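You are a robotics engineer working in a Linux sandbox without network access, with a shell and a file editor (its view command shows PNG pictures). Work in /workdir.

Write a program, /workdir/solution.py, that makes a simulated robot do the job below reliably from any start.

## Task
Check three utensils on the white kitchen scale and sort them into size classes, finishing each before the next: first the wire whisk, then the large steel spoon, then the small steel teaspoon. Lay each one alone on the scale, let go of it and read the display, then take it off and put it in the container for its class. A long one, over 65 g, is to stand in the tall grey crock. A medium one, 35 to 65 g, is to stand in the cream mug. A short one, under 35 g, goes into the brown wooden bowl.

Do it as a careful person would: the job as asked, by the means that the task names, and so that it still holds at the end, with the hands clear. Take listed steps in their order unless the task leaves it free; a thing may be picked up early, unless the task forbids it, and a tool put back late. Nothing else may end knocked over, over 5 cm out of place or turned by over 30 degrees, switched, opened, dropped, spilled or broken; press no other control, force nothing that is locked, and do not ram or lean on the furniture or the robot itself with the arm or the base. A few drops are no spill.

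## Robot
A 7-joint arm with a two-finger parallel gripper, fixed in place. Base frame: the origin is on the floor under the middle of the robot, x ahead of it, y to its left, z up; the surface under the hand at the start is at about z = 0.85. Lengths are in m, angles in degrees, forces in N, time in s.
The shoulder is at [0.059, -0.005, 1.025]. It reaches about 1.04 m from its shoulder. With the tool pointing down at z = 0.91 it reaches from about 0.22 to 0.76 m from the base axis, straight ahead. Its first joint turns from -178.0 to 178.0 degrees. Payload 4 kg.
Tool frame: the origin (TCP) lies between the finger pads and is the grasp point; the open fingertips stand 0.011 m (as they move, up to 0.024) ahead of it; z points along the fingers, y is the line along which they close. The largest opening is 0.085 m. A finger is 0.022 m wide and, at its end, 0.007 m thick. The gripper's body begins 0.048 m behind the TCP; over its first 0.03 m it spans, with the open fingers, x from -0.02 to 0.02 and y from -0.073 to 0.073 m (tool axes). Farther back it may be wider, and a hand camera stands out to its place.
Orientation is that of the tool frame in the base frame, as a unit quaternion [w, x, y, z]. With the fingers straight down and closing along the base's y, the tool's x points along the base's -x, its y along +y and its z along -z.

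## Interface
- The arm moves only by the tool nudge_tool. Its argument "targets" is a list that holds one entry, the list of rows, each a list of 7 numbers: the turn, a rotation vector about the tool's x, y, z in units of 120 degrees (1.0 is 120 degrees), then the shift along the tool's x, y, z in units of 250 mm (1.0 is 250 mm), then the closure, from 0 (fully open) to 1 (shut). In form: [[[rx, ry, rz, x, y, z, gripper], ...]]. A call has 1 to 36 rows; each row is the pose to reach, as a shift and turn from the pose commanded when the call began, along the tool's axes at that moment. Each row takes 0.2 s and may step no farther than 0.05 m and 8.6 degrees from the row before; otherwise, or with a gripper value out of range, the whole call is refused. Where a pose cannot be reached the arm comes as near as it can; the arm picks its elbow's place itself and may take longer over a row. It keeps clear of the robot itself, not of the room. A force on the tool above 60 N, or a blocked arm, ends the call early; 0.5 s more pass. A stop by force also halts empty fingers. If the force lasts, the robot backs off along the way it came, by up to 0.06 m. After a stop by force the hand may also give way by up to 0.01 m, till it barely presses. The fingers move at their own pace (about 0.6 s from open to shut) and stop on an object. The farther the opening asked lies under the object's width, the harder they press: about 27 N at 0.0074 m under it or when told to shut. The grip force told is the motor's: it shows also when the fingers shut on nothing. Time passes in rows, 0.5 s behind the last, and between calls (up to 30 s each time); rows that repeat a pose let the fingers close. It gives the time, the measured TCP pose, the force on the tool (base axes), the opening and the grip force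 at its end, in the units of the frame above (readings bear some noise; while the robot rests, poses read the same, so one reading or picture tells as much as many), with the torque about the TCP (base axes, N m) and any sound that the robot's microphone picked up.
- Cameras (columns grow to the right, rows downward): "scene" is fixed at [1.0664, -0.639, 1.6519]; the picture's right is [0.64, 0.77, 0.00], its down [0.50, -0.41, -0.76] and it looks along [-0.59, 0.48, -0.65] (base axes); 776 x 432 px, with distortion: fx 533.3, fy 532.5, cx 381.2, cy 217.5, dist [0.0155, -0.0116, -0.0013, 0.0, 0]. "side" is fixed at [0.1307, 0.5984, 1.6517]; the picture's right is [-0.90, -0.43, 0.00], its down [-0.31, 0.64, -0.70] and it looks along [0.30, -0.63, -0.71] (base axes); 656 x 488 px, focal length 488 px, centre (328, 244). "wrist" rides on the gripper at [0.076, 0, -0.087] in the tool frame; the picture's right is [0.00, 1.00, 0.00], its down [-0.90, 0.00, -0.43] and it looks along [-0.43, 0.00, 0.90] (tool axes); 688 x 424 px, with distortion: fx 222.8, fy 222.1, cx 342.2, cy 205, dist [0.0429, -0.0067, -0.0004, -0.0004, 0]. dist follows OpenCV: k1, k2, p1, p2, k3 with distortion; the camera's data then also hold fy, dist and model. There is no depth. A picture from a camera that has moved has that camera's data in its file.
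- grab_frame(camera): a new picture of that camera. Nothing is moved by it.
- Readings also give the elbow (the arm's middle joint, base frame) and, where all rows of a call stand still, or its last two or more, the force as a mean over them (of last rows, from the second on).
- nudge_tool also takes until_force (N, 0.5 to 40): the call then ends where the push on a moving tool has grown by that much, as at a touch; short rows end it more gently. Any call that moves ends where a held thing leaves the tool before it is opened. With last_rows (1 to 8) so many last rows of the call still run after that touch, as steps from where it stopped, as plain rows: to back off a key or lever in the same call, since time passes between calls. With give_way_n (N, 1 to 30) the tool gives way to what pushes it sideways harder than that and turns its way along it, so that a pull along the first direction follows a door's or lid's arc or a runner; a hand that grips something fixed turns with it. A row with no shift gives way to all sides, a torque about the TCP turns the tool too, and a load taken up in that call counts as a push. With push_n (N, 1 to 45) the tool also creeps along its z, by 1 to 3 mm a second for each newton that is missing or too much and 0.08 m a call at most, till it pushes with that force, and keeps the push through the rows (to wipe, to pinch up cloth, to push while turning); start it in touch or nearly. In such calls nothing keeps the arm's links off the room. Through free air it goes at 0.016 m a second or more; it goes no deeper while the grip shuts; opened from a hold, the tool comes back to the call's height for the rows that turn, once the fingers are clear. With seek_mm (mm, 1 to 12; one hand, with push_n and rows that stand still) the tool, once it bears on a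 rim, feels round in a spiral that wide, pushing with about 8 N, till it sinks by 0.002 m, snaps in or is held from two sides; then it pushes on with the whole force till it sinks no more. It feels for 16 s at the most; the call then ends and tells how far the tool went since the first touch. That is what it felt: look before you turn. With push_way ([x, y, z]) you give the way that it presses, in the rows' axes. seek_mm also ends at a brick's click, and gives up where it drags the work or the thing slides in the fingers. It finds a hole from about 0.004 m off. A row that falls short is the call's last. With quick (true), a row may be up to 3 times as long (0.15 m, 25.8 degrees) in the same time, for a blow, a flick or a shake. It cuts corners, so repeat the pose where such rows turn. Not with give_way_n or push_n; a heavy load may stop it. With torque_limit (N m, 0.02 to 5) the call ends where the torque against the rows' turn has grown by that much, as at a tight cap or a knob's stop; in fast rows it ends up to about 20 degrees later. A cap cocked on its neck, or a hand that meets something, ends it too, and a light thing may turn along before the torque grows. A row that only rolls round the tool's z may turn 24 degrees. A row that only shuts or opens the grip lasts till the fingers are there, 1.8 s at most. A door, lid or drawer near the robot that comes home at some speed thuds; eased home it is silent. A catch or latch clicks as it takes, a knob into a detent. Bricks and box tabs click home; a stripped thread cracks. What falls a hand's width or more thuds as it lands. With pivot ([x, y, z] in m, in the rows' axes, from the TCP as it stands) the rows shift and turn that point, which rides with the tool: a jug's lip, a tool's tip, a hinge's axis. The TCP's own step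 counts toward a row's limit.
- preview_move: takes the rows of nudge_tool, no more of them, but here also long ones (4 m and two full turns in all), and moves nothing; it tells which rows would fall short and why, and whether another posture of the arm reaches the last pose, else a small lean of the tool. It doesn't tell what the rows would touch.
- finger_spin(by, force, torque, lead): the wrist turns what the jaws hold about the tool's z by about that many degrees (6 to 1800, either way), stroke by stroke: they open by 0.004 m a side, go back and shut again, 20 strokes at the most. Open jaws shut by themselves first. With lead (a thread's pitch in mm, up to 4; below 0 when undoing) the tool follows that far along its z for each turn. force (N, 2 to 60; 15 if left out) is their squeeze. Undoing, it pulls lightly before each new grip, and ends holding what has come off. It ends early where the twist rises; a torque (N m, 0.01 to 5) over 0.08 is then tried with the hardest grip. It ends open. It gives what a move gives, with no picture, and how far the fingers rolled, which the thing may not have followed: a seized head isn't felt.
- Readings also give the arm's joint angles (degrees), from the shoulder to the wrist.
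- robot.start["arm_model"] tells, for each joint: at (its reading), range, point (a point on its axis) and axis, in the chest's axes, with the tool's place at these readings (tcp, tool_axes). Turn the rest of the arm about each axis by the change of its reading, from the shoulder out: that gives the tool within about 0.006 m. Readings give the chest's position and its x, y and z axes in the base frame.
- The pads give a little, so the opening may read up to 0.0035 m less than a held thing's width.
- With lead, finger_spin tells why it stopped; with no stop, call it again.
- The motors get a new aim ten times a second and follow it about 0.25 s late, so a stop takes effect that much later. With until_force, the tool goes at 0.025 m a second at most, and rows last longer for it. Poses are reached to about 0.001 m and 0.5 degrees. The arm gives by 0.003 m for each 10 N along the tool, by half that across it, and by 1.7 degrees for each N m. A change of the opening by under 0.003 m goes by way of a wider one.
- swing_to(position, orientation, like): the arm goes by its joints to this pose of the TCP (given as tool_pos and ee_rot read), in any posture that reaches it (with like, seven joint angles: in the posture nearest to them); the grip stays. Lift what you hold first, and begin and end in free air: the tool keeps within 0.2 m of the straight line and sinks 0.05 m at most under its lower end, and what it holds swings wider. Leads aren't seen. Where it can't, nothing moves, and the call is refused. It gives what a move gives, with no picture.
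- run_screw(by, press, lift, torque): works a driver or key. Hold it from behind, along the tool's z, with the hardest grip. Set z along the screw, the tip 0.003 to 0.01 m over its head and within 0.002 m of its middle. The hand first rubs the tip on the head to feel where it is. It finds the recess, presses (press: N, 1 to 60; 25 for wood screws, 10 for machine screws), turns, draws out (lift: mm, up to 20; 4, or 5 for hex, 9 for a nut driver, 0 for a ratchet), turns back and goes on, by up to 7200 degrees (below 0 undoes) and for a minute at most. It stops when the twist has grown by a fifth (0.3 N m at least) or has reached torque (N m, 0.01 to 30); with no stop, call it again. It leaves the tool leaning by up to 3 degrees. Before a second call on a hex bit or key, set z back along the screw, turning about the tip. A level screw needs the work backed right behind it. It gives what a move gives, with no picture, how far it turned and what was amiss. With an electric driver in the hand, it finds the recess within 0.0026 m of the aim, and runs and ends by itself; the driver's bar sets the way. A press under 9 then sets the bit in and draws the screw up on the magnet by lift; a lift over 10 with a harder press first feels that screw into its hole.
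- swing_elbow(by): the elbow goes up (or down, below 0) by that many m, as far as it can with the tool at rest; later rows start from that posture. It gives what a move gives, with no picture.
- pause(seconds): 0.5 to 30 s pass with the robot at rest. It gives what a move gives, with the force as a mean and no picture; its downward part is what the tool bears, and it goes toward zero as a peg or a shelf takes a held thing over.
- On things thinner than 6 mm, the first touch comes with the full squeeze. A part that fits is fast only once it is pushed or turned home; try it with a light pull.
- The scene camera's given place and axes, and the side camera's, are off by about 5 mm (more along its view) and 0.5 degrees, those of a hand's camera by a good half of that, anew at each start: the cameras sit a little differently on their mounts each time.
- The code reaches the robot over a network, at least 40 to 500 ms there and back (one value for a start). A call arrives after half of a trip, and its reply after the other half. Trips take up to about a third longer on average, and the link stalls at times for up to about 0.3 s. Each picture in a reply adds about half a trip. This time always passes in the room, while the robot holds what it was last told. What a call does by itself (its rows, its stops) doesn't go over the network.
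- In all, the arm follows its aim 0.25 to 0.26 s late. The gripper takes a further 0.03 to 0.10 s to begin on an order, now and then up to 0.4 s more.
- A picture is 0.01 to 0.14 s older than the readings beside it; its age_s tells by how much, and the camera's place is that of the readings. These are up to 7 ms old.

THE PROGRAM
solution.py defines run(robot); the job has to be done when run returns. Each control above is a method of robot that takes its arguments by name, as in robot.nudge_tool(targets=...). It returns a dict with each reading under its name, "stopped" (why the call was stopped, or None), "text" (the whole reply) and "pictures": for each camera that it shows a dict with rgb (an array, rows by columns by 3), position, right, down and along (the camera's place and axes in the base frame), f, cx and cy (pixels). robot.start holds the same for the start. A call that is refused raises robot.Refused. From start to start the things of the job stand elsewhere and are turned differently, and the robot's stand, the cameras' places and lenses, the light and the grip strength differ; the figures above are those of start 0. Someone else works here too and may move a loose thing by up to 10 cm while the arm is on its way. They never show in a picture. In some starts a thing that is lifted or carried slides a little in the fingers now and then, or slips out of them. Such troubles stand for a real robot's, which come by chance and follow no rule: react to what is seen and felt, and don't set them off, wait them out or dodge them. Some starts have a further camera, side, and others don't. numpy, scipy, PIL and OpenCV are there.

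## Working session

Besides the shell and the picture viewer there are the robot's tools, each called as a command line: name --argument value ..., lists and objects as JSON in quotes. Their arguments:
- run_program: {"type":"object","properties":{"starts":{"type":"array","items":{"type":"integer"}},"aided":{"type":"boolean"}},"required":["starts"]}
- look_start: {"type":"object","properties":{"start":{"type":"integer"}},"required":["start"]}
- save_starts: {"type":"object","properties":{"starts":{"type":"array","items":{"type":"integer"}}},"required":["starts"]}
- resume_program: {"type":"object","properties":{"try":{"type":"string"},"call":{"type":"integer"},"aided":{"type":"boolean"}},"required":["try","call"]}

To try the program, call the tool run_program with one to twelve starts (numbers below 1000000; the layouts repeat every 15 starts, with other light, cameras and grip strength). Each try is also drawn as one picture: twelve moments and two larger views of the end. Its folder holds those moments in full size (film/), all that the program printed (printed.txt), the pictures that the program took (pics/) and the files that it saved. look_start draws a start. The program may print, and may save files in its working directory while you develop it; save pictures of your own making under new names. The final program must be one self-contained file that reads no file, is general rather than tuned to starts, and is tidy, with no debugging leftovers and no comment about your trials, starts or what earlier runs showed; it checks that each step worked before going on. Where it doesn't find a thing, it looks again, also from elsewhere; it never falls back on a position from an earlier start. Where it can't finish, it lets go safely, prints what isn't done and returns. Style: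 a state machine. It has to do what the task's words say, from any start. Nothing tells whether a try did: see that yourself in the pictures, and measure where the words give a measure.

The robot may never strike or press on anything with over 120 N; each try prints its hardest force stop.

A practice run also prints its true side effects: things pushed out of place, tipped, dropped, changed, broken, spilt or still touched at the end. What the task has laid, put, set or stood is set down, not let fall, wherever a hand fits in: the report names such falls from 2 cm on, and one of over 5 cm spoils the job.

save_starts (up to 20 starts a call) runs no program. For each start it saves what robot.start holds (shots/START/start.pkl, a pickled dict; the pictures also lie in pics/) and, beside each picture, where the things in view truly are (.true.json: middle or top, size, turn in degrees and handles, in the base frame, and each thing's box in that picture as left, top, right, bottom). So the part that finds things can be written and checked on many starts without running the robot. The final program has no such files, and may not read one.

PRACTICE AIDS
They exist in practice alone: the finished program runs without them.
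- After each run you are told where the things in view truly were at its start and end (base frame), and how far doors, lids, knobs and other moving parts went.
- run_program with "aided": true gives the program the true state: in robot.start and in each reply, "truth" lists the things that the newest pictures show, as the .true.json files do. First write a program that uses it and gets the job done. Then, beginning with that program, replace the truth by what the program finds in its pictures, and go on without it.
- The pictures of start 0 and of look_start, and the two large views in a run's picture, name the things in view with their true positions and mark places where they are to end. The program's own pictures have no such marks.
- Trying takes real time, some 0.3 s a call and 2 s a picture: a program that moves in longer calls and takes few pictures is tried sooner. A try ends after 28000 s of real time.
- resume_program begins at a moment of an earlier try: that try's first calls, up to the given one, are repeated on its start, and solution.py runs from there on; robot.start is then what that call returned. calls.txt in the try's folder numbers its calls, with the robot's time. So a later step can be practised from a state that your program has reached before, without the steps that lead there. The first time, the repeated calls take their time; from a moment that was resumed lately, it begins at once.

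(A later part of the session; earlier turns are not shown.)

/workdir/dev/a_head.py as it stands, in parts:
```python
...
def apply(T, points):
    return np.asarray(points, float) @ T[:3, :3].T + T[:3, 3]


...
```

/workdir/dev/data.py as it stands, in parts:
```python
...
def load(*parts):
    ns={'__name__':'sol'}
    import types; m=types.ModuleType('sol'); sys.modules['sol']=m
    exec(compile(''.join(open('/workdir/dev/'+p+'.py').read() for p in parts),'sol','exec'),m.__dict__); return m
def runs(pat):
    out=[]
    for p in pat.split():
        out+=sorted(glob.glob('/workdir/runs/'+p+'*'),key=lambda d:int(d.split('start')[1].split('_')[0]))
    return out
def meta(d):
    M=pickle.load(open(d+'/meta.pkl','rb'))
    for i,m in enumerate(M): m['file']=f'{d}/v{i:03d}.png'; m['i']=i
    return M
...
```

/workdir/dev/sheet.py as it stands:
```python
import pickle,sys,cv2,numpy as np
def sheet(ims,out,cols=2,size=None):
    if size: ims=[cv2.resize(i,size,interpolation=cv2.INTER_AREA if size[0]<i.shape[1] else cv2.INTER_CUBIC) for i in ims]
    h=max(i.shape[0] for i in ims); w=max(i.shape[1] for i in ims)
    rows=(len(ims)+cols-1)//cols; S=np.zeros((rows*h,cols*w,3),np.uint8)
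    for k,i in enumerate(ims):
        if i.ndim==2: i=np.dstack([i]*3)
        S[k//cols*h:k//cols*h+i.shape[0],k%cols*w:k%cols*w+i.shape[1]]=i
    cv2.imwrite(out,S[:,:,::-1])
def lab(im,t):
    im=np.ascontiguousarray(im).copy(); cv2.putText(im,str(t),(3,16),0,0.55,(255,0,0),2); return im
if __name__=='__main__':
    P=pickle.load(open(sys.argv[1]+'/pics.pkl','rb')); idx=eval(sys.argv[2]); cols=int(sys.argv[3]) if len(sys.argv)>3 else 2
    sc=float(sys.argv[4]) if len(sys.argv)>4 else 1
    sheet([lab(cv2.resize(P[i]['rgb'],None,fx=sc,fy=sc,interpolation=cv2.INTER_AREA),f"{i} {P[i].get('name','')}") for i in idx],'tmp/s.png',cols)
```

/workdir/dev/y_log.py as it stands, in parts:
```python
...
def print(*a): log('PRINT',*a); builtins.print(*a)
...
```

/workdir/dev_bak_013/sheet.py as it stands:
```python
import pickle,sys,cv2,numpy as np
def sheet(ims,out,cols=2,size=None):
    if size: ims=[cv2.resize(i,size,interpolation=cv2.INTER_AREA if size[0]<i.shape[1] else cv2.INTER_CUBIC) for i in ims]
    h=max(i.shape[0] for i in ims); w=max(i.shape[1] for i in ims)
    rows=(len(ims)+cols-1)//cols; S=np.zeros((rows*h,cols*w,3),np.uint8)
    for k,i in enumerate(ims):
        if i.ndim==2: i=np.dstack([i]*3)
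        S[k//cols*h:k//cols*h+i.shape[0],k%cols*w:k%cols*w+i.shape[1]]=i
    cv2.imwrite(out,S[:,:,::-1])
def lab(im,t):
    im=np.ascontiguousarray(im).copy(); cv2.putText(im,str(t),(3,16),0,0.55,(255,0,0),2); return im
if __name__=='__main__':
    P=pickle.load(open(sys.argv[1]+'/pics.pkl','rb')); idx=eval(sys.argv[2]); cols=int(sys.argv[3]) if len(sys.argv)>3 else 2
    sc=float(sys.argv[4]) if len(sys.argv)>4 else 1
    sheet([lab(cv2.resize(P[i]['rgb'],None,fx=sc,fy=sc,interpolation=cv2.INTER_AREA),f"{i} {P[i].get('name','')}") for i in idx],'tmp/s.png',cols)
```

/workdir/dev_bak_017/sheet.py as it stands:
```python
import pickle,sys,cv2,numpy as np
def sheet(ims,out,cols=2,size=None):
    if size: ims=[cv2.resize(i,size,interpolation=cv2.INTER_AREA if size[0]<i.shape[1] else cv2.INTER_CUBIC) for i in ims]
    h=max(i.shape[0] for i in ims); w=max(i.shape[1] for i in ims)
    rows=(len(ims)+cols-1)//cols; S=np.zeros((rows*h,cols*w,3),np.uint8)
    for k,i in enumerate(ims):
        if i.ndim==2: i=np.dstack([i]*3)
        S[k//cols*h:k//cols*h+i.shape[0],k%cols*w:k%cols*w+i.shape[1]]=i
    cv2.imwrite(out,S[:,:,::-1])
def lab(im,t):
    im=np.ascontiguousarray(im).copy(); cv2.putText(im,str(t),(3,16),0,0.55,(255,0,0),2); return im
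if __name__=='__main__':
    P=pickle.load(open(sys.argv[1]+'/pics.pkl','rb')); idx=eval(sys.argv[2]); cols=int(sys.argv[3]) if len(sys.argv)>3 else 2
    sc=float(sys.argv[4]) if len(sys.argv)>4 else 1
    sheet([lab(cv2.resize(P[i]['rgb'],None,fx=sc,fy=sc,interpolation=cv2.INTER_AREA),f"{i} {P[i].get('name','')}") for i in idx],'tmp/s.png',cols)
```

View /workdir/tmp/s.png

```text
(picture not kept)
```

```bash
cd /workdir && export OMP_NUM_THREADS=1; cat > tmp/ih.py <<'E'
import sys; sys.path.insert(0,'dev')
from data import *
S=load('a_head'); np.set_printoptions(precision=1,suppress=True,linewidth=200); A={}
for d in runs(sys.argv[1]):
    for m in meta(d):
        t=m['truth'].get(m['utensil'])
        if m['held'] is None or t is None or 'stow/vessel_from' not in m['tag']: continue
        T=m['tool']@m['held']; u={u.name:u for u in S.UTENSILS}[m['utensil']]
        e=S.apply(np.linalg.inv(T),t['centre'])*1e3; gx=np.linalg.inv(m['held'])[0,3]
        A.setdefault(u.name,[]).append((d[-12:],round(gx,3),e,t['tilt']-round(np.degrees(np.arccos(T[2,2]))),m['opening']))
for k,v in A.items():
    E=np.array([x[2] for x in v]); med=np.median(E,0); print(k,len(v),med,np.percentile(abs(E-med),90,axis=0))
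    for x in v:
        if abs(x[2]-med).max()>7 or abs(x[3])>6: print('   ',x[0],x[1],x[2]-med,x[3],x[4])
E
python3 tmp/ih.py "012 013 017 018 020 021"
```

```text
whisk 52 [ 1.7  0.7 23.4] [7.8 1.2 2.7]
    /013_start35 -0.08 [11.2 -6.3 -2.3] 16 0.0204
    /013_start36 -0.08 [8.8 0.  0.8] -1 0.0208
    /013_start40 -0.08 [12.1 -4.9 -1.8] 11 0.0203
    /013_start42 -0.08 [ 3.   3.3 -7.5] 8 0.0199
    /017_start50 -0.08 [ 8.2 -0.7 -3.4] 2 0.0206
    /017_start51 -0.08 [10.6 -0.   0.8] 0 0.021
    021_start404 -0.08 [ 7.9 -6.5 -3.6] 17 0.0205
    21_start8066 -0.08 [7.8 0.2 0.3] 0 0.0208
tablespoon 54 [-0.7 -0.2  9.7] [7.  1.1 2.3]
    /013_start36 -0.04 [-10.1  -0.   -2.5] 3 0.0125
    /017_start55 -0.04 [-7.8 -0.3 -2.2] 2 0.0128
    /018_start63 -0.04 [-7.   1.5 -0.1] 0 0.0129
    /018_start63 -0.04 [-7.9  1.8  0.6] 0 0.0129
    021_start404 -0.06 [-12.1  -0.1 -42.7] 37 0.0199
    21_start9077 -0.04 [-1.6 -0.5 10.3] -7 0.0144
    1_start10088 -0.04 [-8.3  0.7 -1.4] 2 0.0124
teaspoon 48 [-0.8  0.   7.2] [1.8 1.2 3.2]
    /017_start46 -0.03 [1.6 2.6 5.9] 62 0.0029
    /018_start62 -0.03 [0.7 2.5 3.1] 62 0.003
    /018_start67 -0.03 [-7.  -0.3 -5.4] 8 0.008
    21_start7055 -0.03 [2.2 2.7 2.9] 63 0.0029
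```

```bash
cd /workdir && ls && wc -l dev/*.py && cat b_final.sh b_dev.sh b_res.sh && cat dev/a_head.py dev/c_arm.py
```

```text
b_aided.sh
b_dev.sh
b_final.sh
b_res.sh
dev
dev_bak_013
dev_bak_017
pics
runs
shots
solution.py
solution_019.py
start0
tmp
  159 dev/a_head.py
   93 dev/b1_view.py
  321 dev/b2_find.py
   59 dev/b3_read.py
    3 dev/b_vision.py
  247 dev/c_arm.py
  544 dev/d_job.py
   36 dev/data.py
    9 dev/ed.py
   23 dev/exp1.py
   24 dev/exp2.py
   17 dev/exp3.py
   41 dev/kin.py
   33 dev/mot0.py
   15 dev/sheet.py
    6 dev/show.py
   95 dev/y_log.py
    6 dev/z_resume.py
   22 dev/z_truth.py
 1753 total
cd /workdir/dev; python3 - <<'P'
parts=[open(n+'.py').read().strip('\n') for n in 'a_head b1_view b2_find b3_read c_arm d_job'.split()]
open('../solution.py','w').write('\n\n\n'.join(parts)+'\n')
P
cd /workdir/dev; cat a_head.py b1_view.py b2_find.py b3_read.py c_arm.py d_job.py y_log.py > ../solution.py
cd /workdir; sh b_dev.sh; python3 -c "
import pickle;s=pickle.load(open('shots/$1/start.pkl','rb'));print('ARM=',repr(s['arm_model']))" >> solution.py; cat dev/z_resume.py >> solution.py
"""Weigh a whisk, a tablespoon and a teaspoon and sort them by what the scale shows.

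Lengths are in metres and angles in radians. A pose is a 4 x 4 matrix in the base frame. The own
frame of a utensil or of the scale lies under its middle, on the surface that bears it, with z up
and x towards the utensil's head or away from the scale's display.
"""
from contextlib import suppress
from dataclasses import dataclass
from functools import cache
from itertools import product

import cv2
import numpy as np
from scipy import fft, ndimage, optimize
from scipy.spatial.transform import Rotation

rad = np.radians
UP = np.array([0.0, 0.0, 1.0])
COUNTER_Z = 0.85


@dataclass(frozen=True)
class Utensil:
    name: str
    outline: tuple      # (x, half width, height of the edge) from the handle's end to the tip
    neck_x: float       # where the head begins
    grip_xs: tuple      # where the fingers can take the handle, the best place first
    thickness: float    # of the handle
    grip_tilt: float    # lean of the hand towards the head when it is to be stood up
    least_fit: float    # score from which a picture is taken to show it

    def height_at(self, x):
        xs, _, heights = np.array(self.outline).T
        return np.interp(x, xs, heights)

    def width_at(self, x, reach=0.011):
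        """The greatest width within a finger's reach of x."""
        xs, halves, _ = np.array(self.outline).T
        return 2 * np.interp(np.linspace(x - reach, x + reach, 9), xs, halves).max()

    @property
    def tip(self):
        return np.array([self.outline[-1][0], 0.0, self.outline[-1][2]])


@dataclass(frozen=True)
class Vessel:
    name: str
    radius: float       # of the rim's outer edge
    wall: float
    height: float
    handle: float       # how far it stands out, along the vessel's own x
    lean: float         # from upright, of a utensil as it is set down in it
    tip_offset: float   # of the utensil's tip from the middle of the floor
    red: tuple          # range of log(red / green) on its inside
    yellow: tuple       # range of log(red and green / blue) on its inside


WHISK = Utensil("whisk", (
    (-0.113, 0.0, 0.010), (-0.111, 0.010, 0.010), (-0.007, 0.010, 0.016), (-0.005, 0.0055, 0.016),
    (0.003, 0.0045, 0.017), (0.020, 0.0065, 0.018), (0.045, 0.013, 0.020), (0.070, 0.020, 0.022),
    (0.092, 0.023, 0.023), (0.110, 0.0195, 0.024), (0.121, 0.011, 0.024), (0.125, 0.0, 0.024)),
    0.020, (-0.075, -0.055, -0.092, -0.030), 0.020, rad(12), 0.43)
TABLESPOON = Utensil("tablespoon", (
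    (-0.098, 0.0, 0.003), (-0.094, 0.006, 0.003), (-0.083, 0.0105, 0.003), (-0.062, 0.008, 0.006),
    (-0.030, 0.0048, 0.011), (0.015, 0.0022, 0.016), (0.030, 0.003, 0.011), (0.037, 0.0125, 0.010),
    (0.048, 0.0185, 0.010), (0.062, 0.0205, 0.011), (0.078, 0.018, 0.012), (0.092, 0.0105, 0.013),
    (0.099, 0.0, 0.014)),
    0.030, (-0.040, -0.020, -0.060, -0.080, 0.005), 0.003, 0.0, 0.48)
TEASPOON = Utensil("teaspoon", (
    (-0.070, 0.0, 0.002), (-0.067, 0.0042, 0.002), (-0.030, 0.0035, 0.007), (0.012, 0.0018, 0.011),
    (0.023, 0.0025, 0.008), (0.030, 0.0095, 0.007), (0.037, 0.0128, 0.007), (0.045, 0.014, 0.008),
    (0.058, 0.0115, 0.009), (0.066, 0.007, 0.010), (0.070, 0.0, 0.010)),
    0.023, (-0.030, -0.012, -0.045, -0.058, 0.003), 0.0025, 0.0, 0.57)
UTENSILS = (WHISK, TABLESPOON, TEASPOON)

CROCK = Vessel("crock", 0.0615, 0.006, 0.160, 0.0, rad(20), 0.020, (-0.08, 0.10), (-0.10, 0.11))
MUG = Vessel("mug", 0.039, 0.004, 0.095, 0.035, rad(21), 0.014, (-0.01, 0.20), (0.09, 0.42))
BOWL = Vessel("bowl", 0.077, 0.005, 0.063, 0.0, rad(56), 0.026, (0.22, 0.80), (0.35, 1.50))
VESSELS = (CROCK, MUG, BOWL)
VESSEL_FLOOR = 0.010

SCALE_SIZE = (0.220, 0.170)
SCALE_HEIGHT = 0.018
PAN_X = 0.018
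DISPLAY_X, DISPLAY_SIZE = -0.086, (0.024, 0.060)
BUTTON_Y, BUTTON_RADIUS = -0.055, 0.009


def vessel_for(grams):
    return CROCK if grams > 65 else MUG if grams >= 35 else BOWL


# ---------------------------------------------------------------- geometry

def pose(position=(0, 0, 0), yaw=0.0, pitch=0.0, roll=0.0):
    """A frame turned about z by yaw, then about its own y by pitch and its own x by roll."""
    T = np.eye(4)
    T[:3, :3] = Rotation.from_euler("ZYX", [yaw, pitch, roll]).as_matrix()
    T[:3, 3] = position
    return T


def hand_pose(position, yaw, pitch=0.0, roll=0.0):
    """Fingers down with the camera on the side of yaw, then swung up towards that side by pitch."""
    return pose(position, yaw + np.pi, np.pi + pitch, roll)


def moved(T, shift):
    T = T.copy()
    T[:3, 3] += shift
    return T


def apply(T, points):
    return np.asarray(points, float) @ T[:3, :3].T + T[:3, 3]


def heading(angle):
    return np.array([np.cos(angle), np.sin(angle), 0.0])


def yaw_of(T):
    return np.arctan2(T[1, 0], T[0, 0])


def wrap(angle):
    return (angle + np.pi) % (2 * np.pi) - np.pi


def apart(A, B):
    """The level distance between two poses."""
    return np.linalg.norm((A - B)[:2, 3])


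def difference(A, B):
    """Shift and rotation vector that lead from pose A to pose B, in A's axes."""
    D = np.linalg.inv(A) @ B
    return D[:3, 3], Rotation.from_matrix(D[:3, :3]).as_rotvec()


def close_to(A, B, distance, angle):
    shift, turn = difference(A, B)
    return np.linalg.norm(shift) <= distance and np.linalg.norm(turn) <= angle


def line(A, B, step, turn_step):
    """Evenly spaced poses after A up to B."""
    shift, turn = difference(A, B)
    count = max(1, int(np.ceil(max(np.linalg.norm(shift) / step, np.linalg.norm(turn) / turn_step))))
    poses = []
    for part in np.arange(1, count + 1) / count:
        D = np.eye(4)
        D[:3, :3] = Rotation.from_rotvec(part * turn).as_matrix()
        D[:3, 3] = part * shift
        poses.append(A @ D)
    return poses


# ---------------------------------------------------------------- arm and hand

FULL_OPENING = 0.085
FINGERTIP = 0.024           # ahead of the tool's origin while the fingers are nearly shut
CAMERA_AT = np.array([0.076, 0.0, -0.087])
SHOULDER = np.array([0.06, 0.0])
ROBOT_COLUMNS = [(0.06, 0.0, 0.06, 1.15), (-0.05, 0.165, 0.04, 1.9)]    # x, y, radius, top


class Trouble(Exception):
    """A step did not work out."""


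class OutOfReach(Trouble):
    """The arm has no safe pose for a step."""


def cheapest(options, further_cost, what):
    """Of (cost, option) pairs, the option whose cost and further cost add up to the least."""
    best, least = None, np.inf
    for cost, option in sorted(options, key=lambda pair: pair[0]):
        if cost >= least:
            break
        cost += further_cost(option)
        if cost < least:
            best, least = option, cost
    if best is None:
        raise OutOfReach(f"{what} is out of reach")
    return best, least


def azimuth_of(point):
    return np.arctan2(point[1] - SHOULDER[1], point[0] - SHOULDER[0])


def hand_spheres(opening):
    """The hand and wrist as spheres (x, y, z, radius) in the tool frame."""
    spheres = [(0, 0, -0.085, 0.040), (-0.042, 0, -0.095, 0.025), (0.076, 0, -0.095, 0.033),
               (0.060, 0, -0.170, 0.040)]
    spheres += [(0, 0, z, 0.048) for z in (-0.125, -0.17, -0.22, -0.27, -0.31)]
    for side in (-1, 1):
        spheres += [(0, side * (opening / 2 + 0.004), z, 0.012) for z in (0.012, -0.005, -0.022)]
        spheres += [(0, side * (opening / 2 + 0.014), -0.045, 0.020),
                    (0, side * (0.035 + 0.2 * opening), -0.070, 0.022)]
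    return np.array(spheres, float)


def utensil_spheres(utensil, T):
    """A utensil whose frame is T as spheres."""
    x, half, height = np.array(utensil.outline).T
    xs = np.linspace(x[0] + 0.005, x[-1] - 0.008, 12)
    centres = np.c_[xs, 0 * xs, np.interp(xs, x, height)]
    return np.c_[apply(T, centres), np.maximum(np.interp(xs, x, half), 0.008)]


def clearance(poses, spheres, columns):
    """Least gap between spheres that ride on the poses and upright cylinders (x, y, radius, top)."""
    centres, columns = np.vstack([apply(T, spheres[:, :3]) for T in poses]), np.array(columns, float)
    aside = np.linalg.norm(centres[:, None, :2] - columns[:, :2], axis=2) - columns[:, 2]
    above = centres[:, 2:] - columns[:, 3]
    gap = np.hypot(np.maximum(aside, 0), np.maximum(above, 0)) + np.minimum(np.maximum(aside, above), 0)
    return (gap.min(axis=1) - np.tile(spheres[:, 3], len(poses))).min()


class Kinematics:
    """The arm's model, solved for postures with the elbow up."""

    def __init__(self, start):
        model = start["arm_model"]
        origin, axes = np.array(start["chest position"]), np.array(start["chest axes"])
        self.zero = rad(model["at"])
        self.low, self.high = (rad(model["range"]) + rad([3, -3])).T
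        self.high[0] = rad(82)      # the upper arm stays off the camera post
        self.points = np.array(model["point"]) @ axes + origin
        self.axes = np.array(model["axis"]) @ axes
        self.axes /= np.linalg.norm(self.axes, axis=1, keepdims=True)
        self.tool = pose(np.array(model["tcp"]) @ axes + origin)
        self.tool[:3, :3] = Rotation.from_matrix((np.array(model["tool_axes"]) @ axes).T).as_matrix()

    def chain(self, joints):
        """The tool's pose, and a point and the direction of each joint's axis."""
        turns = Rotation.from_rotvec(self.axes * (joints - self.zero)[:, None]).as_matrix()
        R, t, points, axes = np.eye(3), np.zeros(3), [], []
        for point, axis, turn in zip(self.points, self.axes, turns):
            points.append(R @ point + t)
            axes.append(R @ axis)
            R = R @ turn
            t = points[-1] - R @ point
        T = np.eye(4)
        T[:3, :3], T[:3, 3] = R, t
        return T @ self.tool, np.array(points), np.array(axes)

    def solve(self, T, seed=None):
        """Joint angles for pose T, or None."""
        if seed is None:
            azimuth = azimuth_of(apply(T, (0, 0, -0.31)))
            seed = np.clip(np.r_[azimuth, rad([20, 0, 90, 0, 40]), wrap(yaw_of(T) - azimuth)], self.low, self.high)
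        joints, low, high = seed, np.minimum(self.low, seed), np.maximum(self.high, seed)
        for _ in range(40):
            now, points, axes = self.chain(joints)
            turn = Rotation.from_matrix(T[:3, :3] @ now[:3, :3].T).as_rotvec()
            error = np.r_[T[:3, 3] - now[:3, 3], 0.3 * turn]
            if np.linalg.norm(error) < 3e-4:
                return joints
            J = np.vstack([np.cross(axes, now[:3, 3] - points).T, 0.3 * axes.T])
            willing = np.where((joints <= low) | (joints >= high), 0.05, (1, 1, 0.3, 1, 1, 1, 1))
            J *= willing
            step = willing * (J.T @ np.linalg.solve(J @ J.T + 2e-4 * np.eye(6), error))
            joints = np.clip(joints + step * min(1.0, 0.5 / np.abs(step).max()), low, high)
        return None

    def between(self, first, last):
        """The tool's poses on the way from one posture to another."""
        count = int(np.abs(last - first).max() / rad(3)) + 2
        return [self.chain(joints)[0] for joints in np.linspace(first, last, count)[1:-1]]

    def strain(self, joints):
        """How awkward a posture is: near the ends of its joints, stretched or twisted."""
        room = np.minimum(joints - self.low, self.high - joints)
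        stretch = max(1 - joints[3] / rad(45), 0)
        return np.maximum(1 - room / rad([5, 20, 20, 15, 20, 15, 25]), 0).sum() + 2 * stretch + 0.3 * abs(joints[2])

    def effort(self, poses):
        """The worst strain in a run of nearby poses; infinite if one is out of reach."""
        joints, worst = None, 0.0
        for T in poses:
            joints = self.solve(T, joints)
            if joints is None:
                return np.inf
            worst = max(worst, self.strain(joints) + 0.05 * joints[6] ** 2)
        return worst


class Arm:
    """Moves of the tool, and the latest readings."""

    def __init__(self, robot):
        self.robot = robot
        self.reading = robot.start
        self.model = Kinematics(robot.start)
        self.closure = 0.0
        self.mount = np.zeros(3)

    @property
    def pose(self):
        T = pose(self.reading["tool_pos"])
        T[:3, :3] = Rotation.from_quat(np.roll(self.reading["ee_rot"], -1)).as_matrix()
        return T

    @property
    def joints(self):
        return rad(self.reading["joint angles"])

    @property
    def opening(self):
        return self.reading["grip_width"]

    def picture(self, camera="wrist"):
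        picture = self.robot.grab_frame(camera=camera)["pictures"][camera]
        view = View(picture, self.opening if camera == "wrist" else None)
        if camera == "wrist":
            view.position += self.pose[:3, :3] @ self.mount
        view.hide(np.array([(x, y, z, radius) for x, y, radius, top in ROBOT_COLUMNS
                            for z in np.arange(0.76, min(top, 1.3), 0.03)]))
        return view

    def wait(self, seconds):
        self.reading = self.robot.pause(seconds=seconds)

    def set_opening(self, opening):
        self.closure = float(np.clip(1 - opening / FULL_OPENING, 0, 1))
        self.reading = self.robot.nudge_tool(targets=[[[0, 0, 0, 0, 0, 0, self.closure]]])

    def follow(self, waypoints, step=0.035, until_force=None):
        """Go through the poses in straight lines. Returns False if the move was stopped."""
        poses = [self.pose]
        for waypoint in waypoints:
            poses += line(poses[-1], waypoint, step, rad(6))
        poses = poses[1:]
        options = {"until_force": until_force} if until_force else {}
        while poses:
            origin, rows = self.pose, []
            while poses and len(rows) < 36:
                shift, turn = difference(origin, poses[0])
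                if np.linalg.norm(turn) > rad(130):
                    break
                rows.append([*map(float, turn / rad(120)), *map(float, shift / 0.25), self.closure])
                goal = poses.pop(0)
            self.reading = self.robot.nudge_tool(targets=[rows], **options)
            if self.reading["stopped"] or not close_to(self.pose, goal, 0.008, rad(3)):
                return False
        return True

    def swing(self, T, joints):
        """Go by the joints to a pose in a given posture. Returns False if the move was stopped."""
        quaternion = np.roll(Rotation.from_matrix(T[:3, :3]).as_quat(), 1)
        try:
            self.reading = self.robot.swing_to(position=T[:3, 3].tolist(), orientation=quaternion.tolist(),
                                               like=np.degrees(joints).tolist())
        except self.robot.Refused:
            return self.follow(self.model.between(self.joints, joints) + [T])
        return not self.reading["stopped"] and close_to(self.pose, T, 0.008, rad(3))

    def ways(self, goal):
        """Ways to the goal, the lowest first: a pose to rise to, and (pose, joints) to swing through above the goal."""
        start, goal_joints = self.pose, self.model.solve(goal)
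        lower = min(start[2, 3], goal[2, 3])
        for level in np.arange(lower, max(lower, 1.32) + 0.01, 0.04) if goal_joints is not None else ():
            rise, fall = (moved(T, UP * max(level - T[2, 3], 0)) for T in (start, goal))
            first, last = self.model.solve(rise, self.joints), self.model.solve(fall, goal_joints)
            if first is None or last is None:
                continue
            halfway = self.model.chain((first + last) / 2)[0]
            middle = (rise + fall)[:3, 3] / 2
            vias = [moved(halfway, middle - bend * heading(azimuth_of(middle)) - halfway[:3, 3]) for bend in (0, 0.1)]
            direct = np.linalg.norm(halfway[:3, 3] - middle) < 0.04
            for via in [None, *vias] if direct else [*vias, None]:
                stops = [] if via is None else [(via, self.model.solve(via, (first + last) / 2))]
                if all(joints is not None and self.model.strain(joints) < 1.5 for _, joints in stops):
                    yield (rise, first), stops + [(fall, last)]

    def route(self, goal, spheres, columns):
        """The first way on which the spheres keep well clear of the columns, else the clearest."""
        wanted = min(0.035, *(clearance([T], spheres, columns) - 0.003 for T in (self.pose, goal)))
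        best, best_gap = None, min(wanted, 0.005)
        for (rise, joints), stops in self.ways(goal):
            poses = line(self.pose, rise, 0.03, 1) + line(stops[-1][0], goal, 0.03, 1)
            for T, following in stops:
                poses += self.model.between(joints, following)
                joints = following
            gap = clearance(poses, spheres, columns)
            if gap > best_gap or gap >= wanted:
                best, best_gap = (rise, stops), gap
            if gap >= wanted:
                break
        if best is None:
            raise OutOfReach("there is no clear way for the arm")
        return best

    def travel(self, goal, spheres, columns):
        """Go up, across and down to the goal. Returns False if a move was stopped."""
        rise, stops = self.route(goal, spheres, columns)
        return ((close_to(self.pose, rise, 0.004, rad(2)) or self.follow([rise]))
                and all(self.swing(T, joints) for T, joints in stops)
                and (close_to(self.pose, goal, 0.004, rad(2)) or self.follow([goal])))
```

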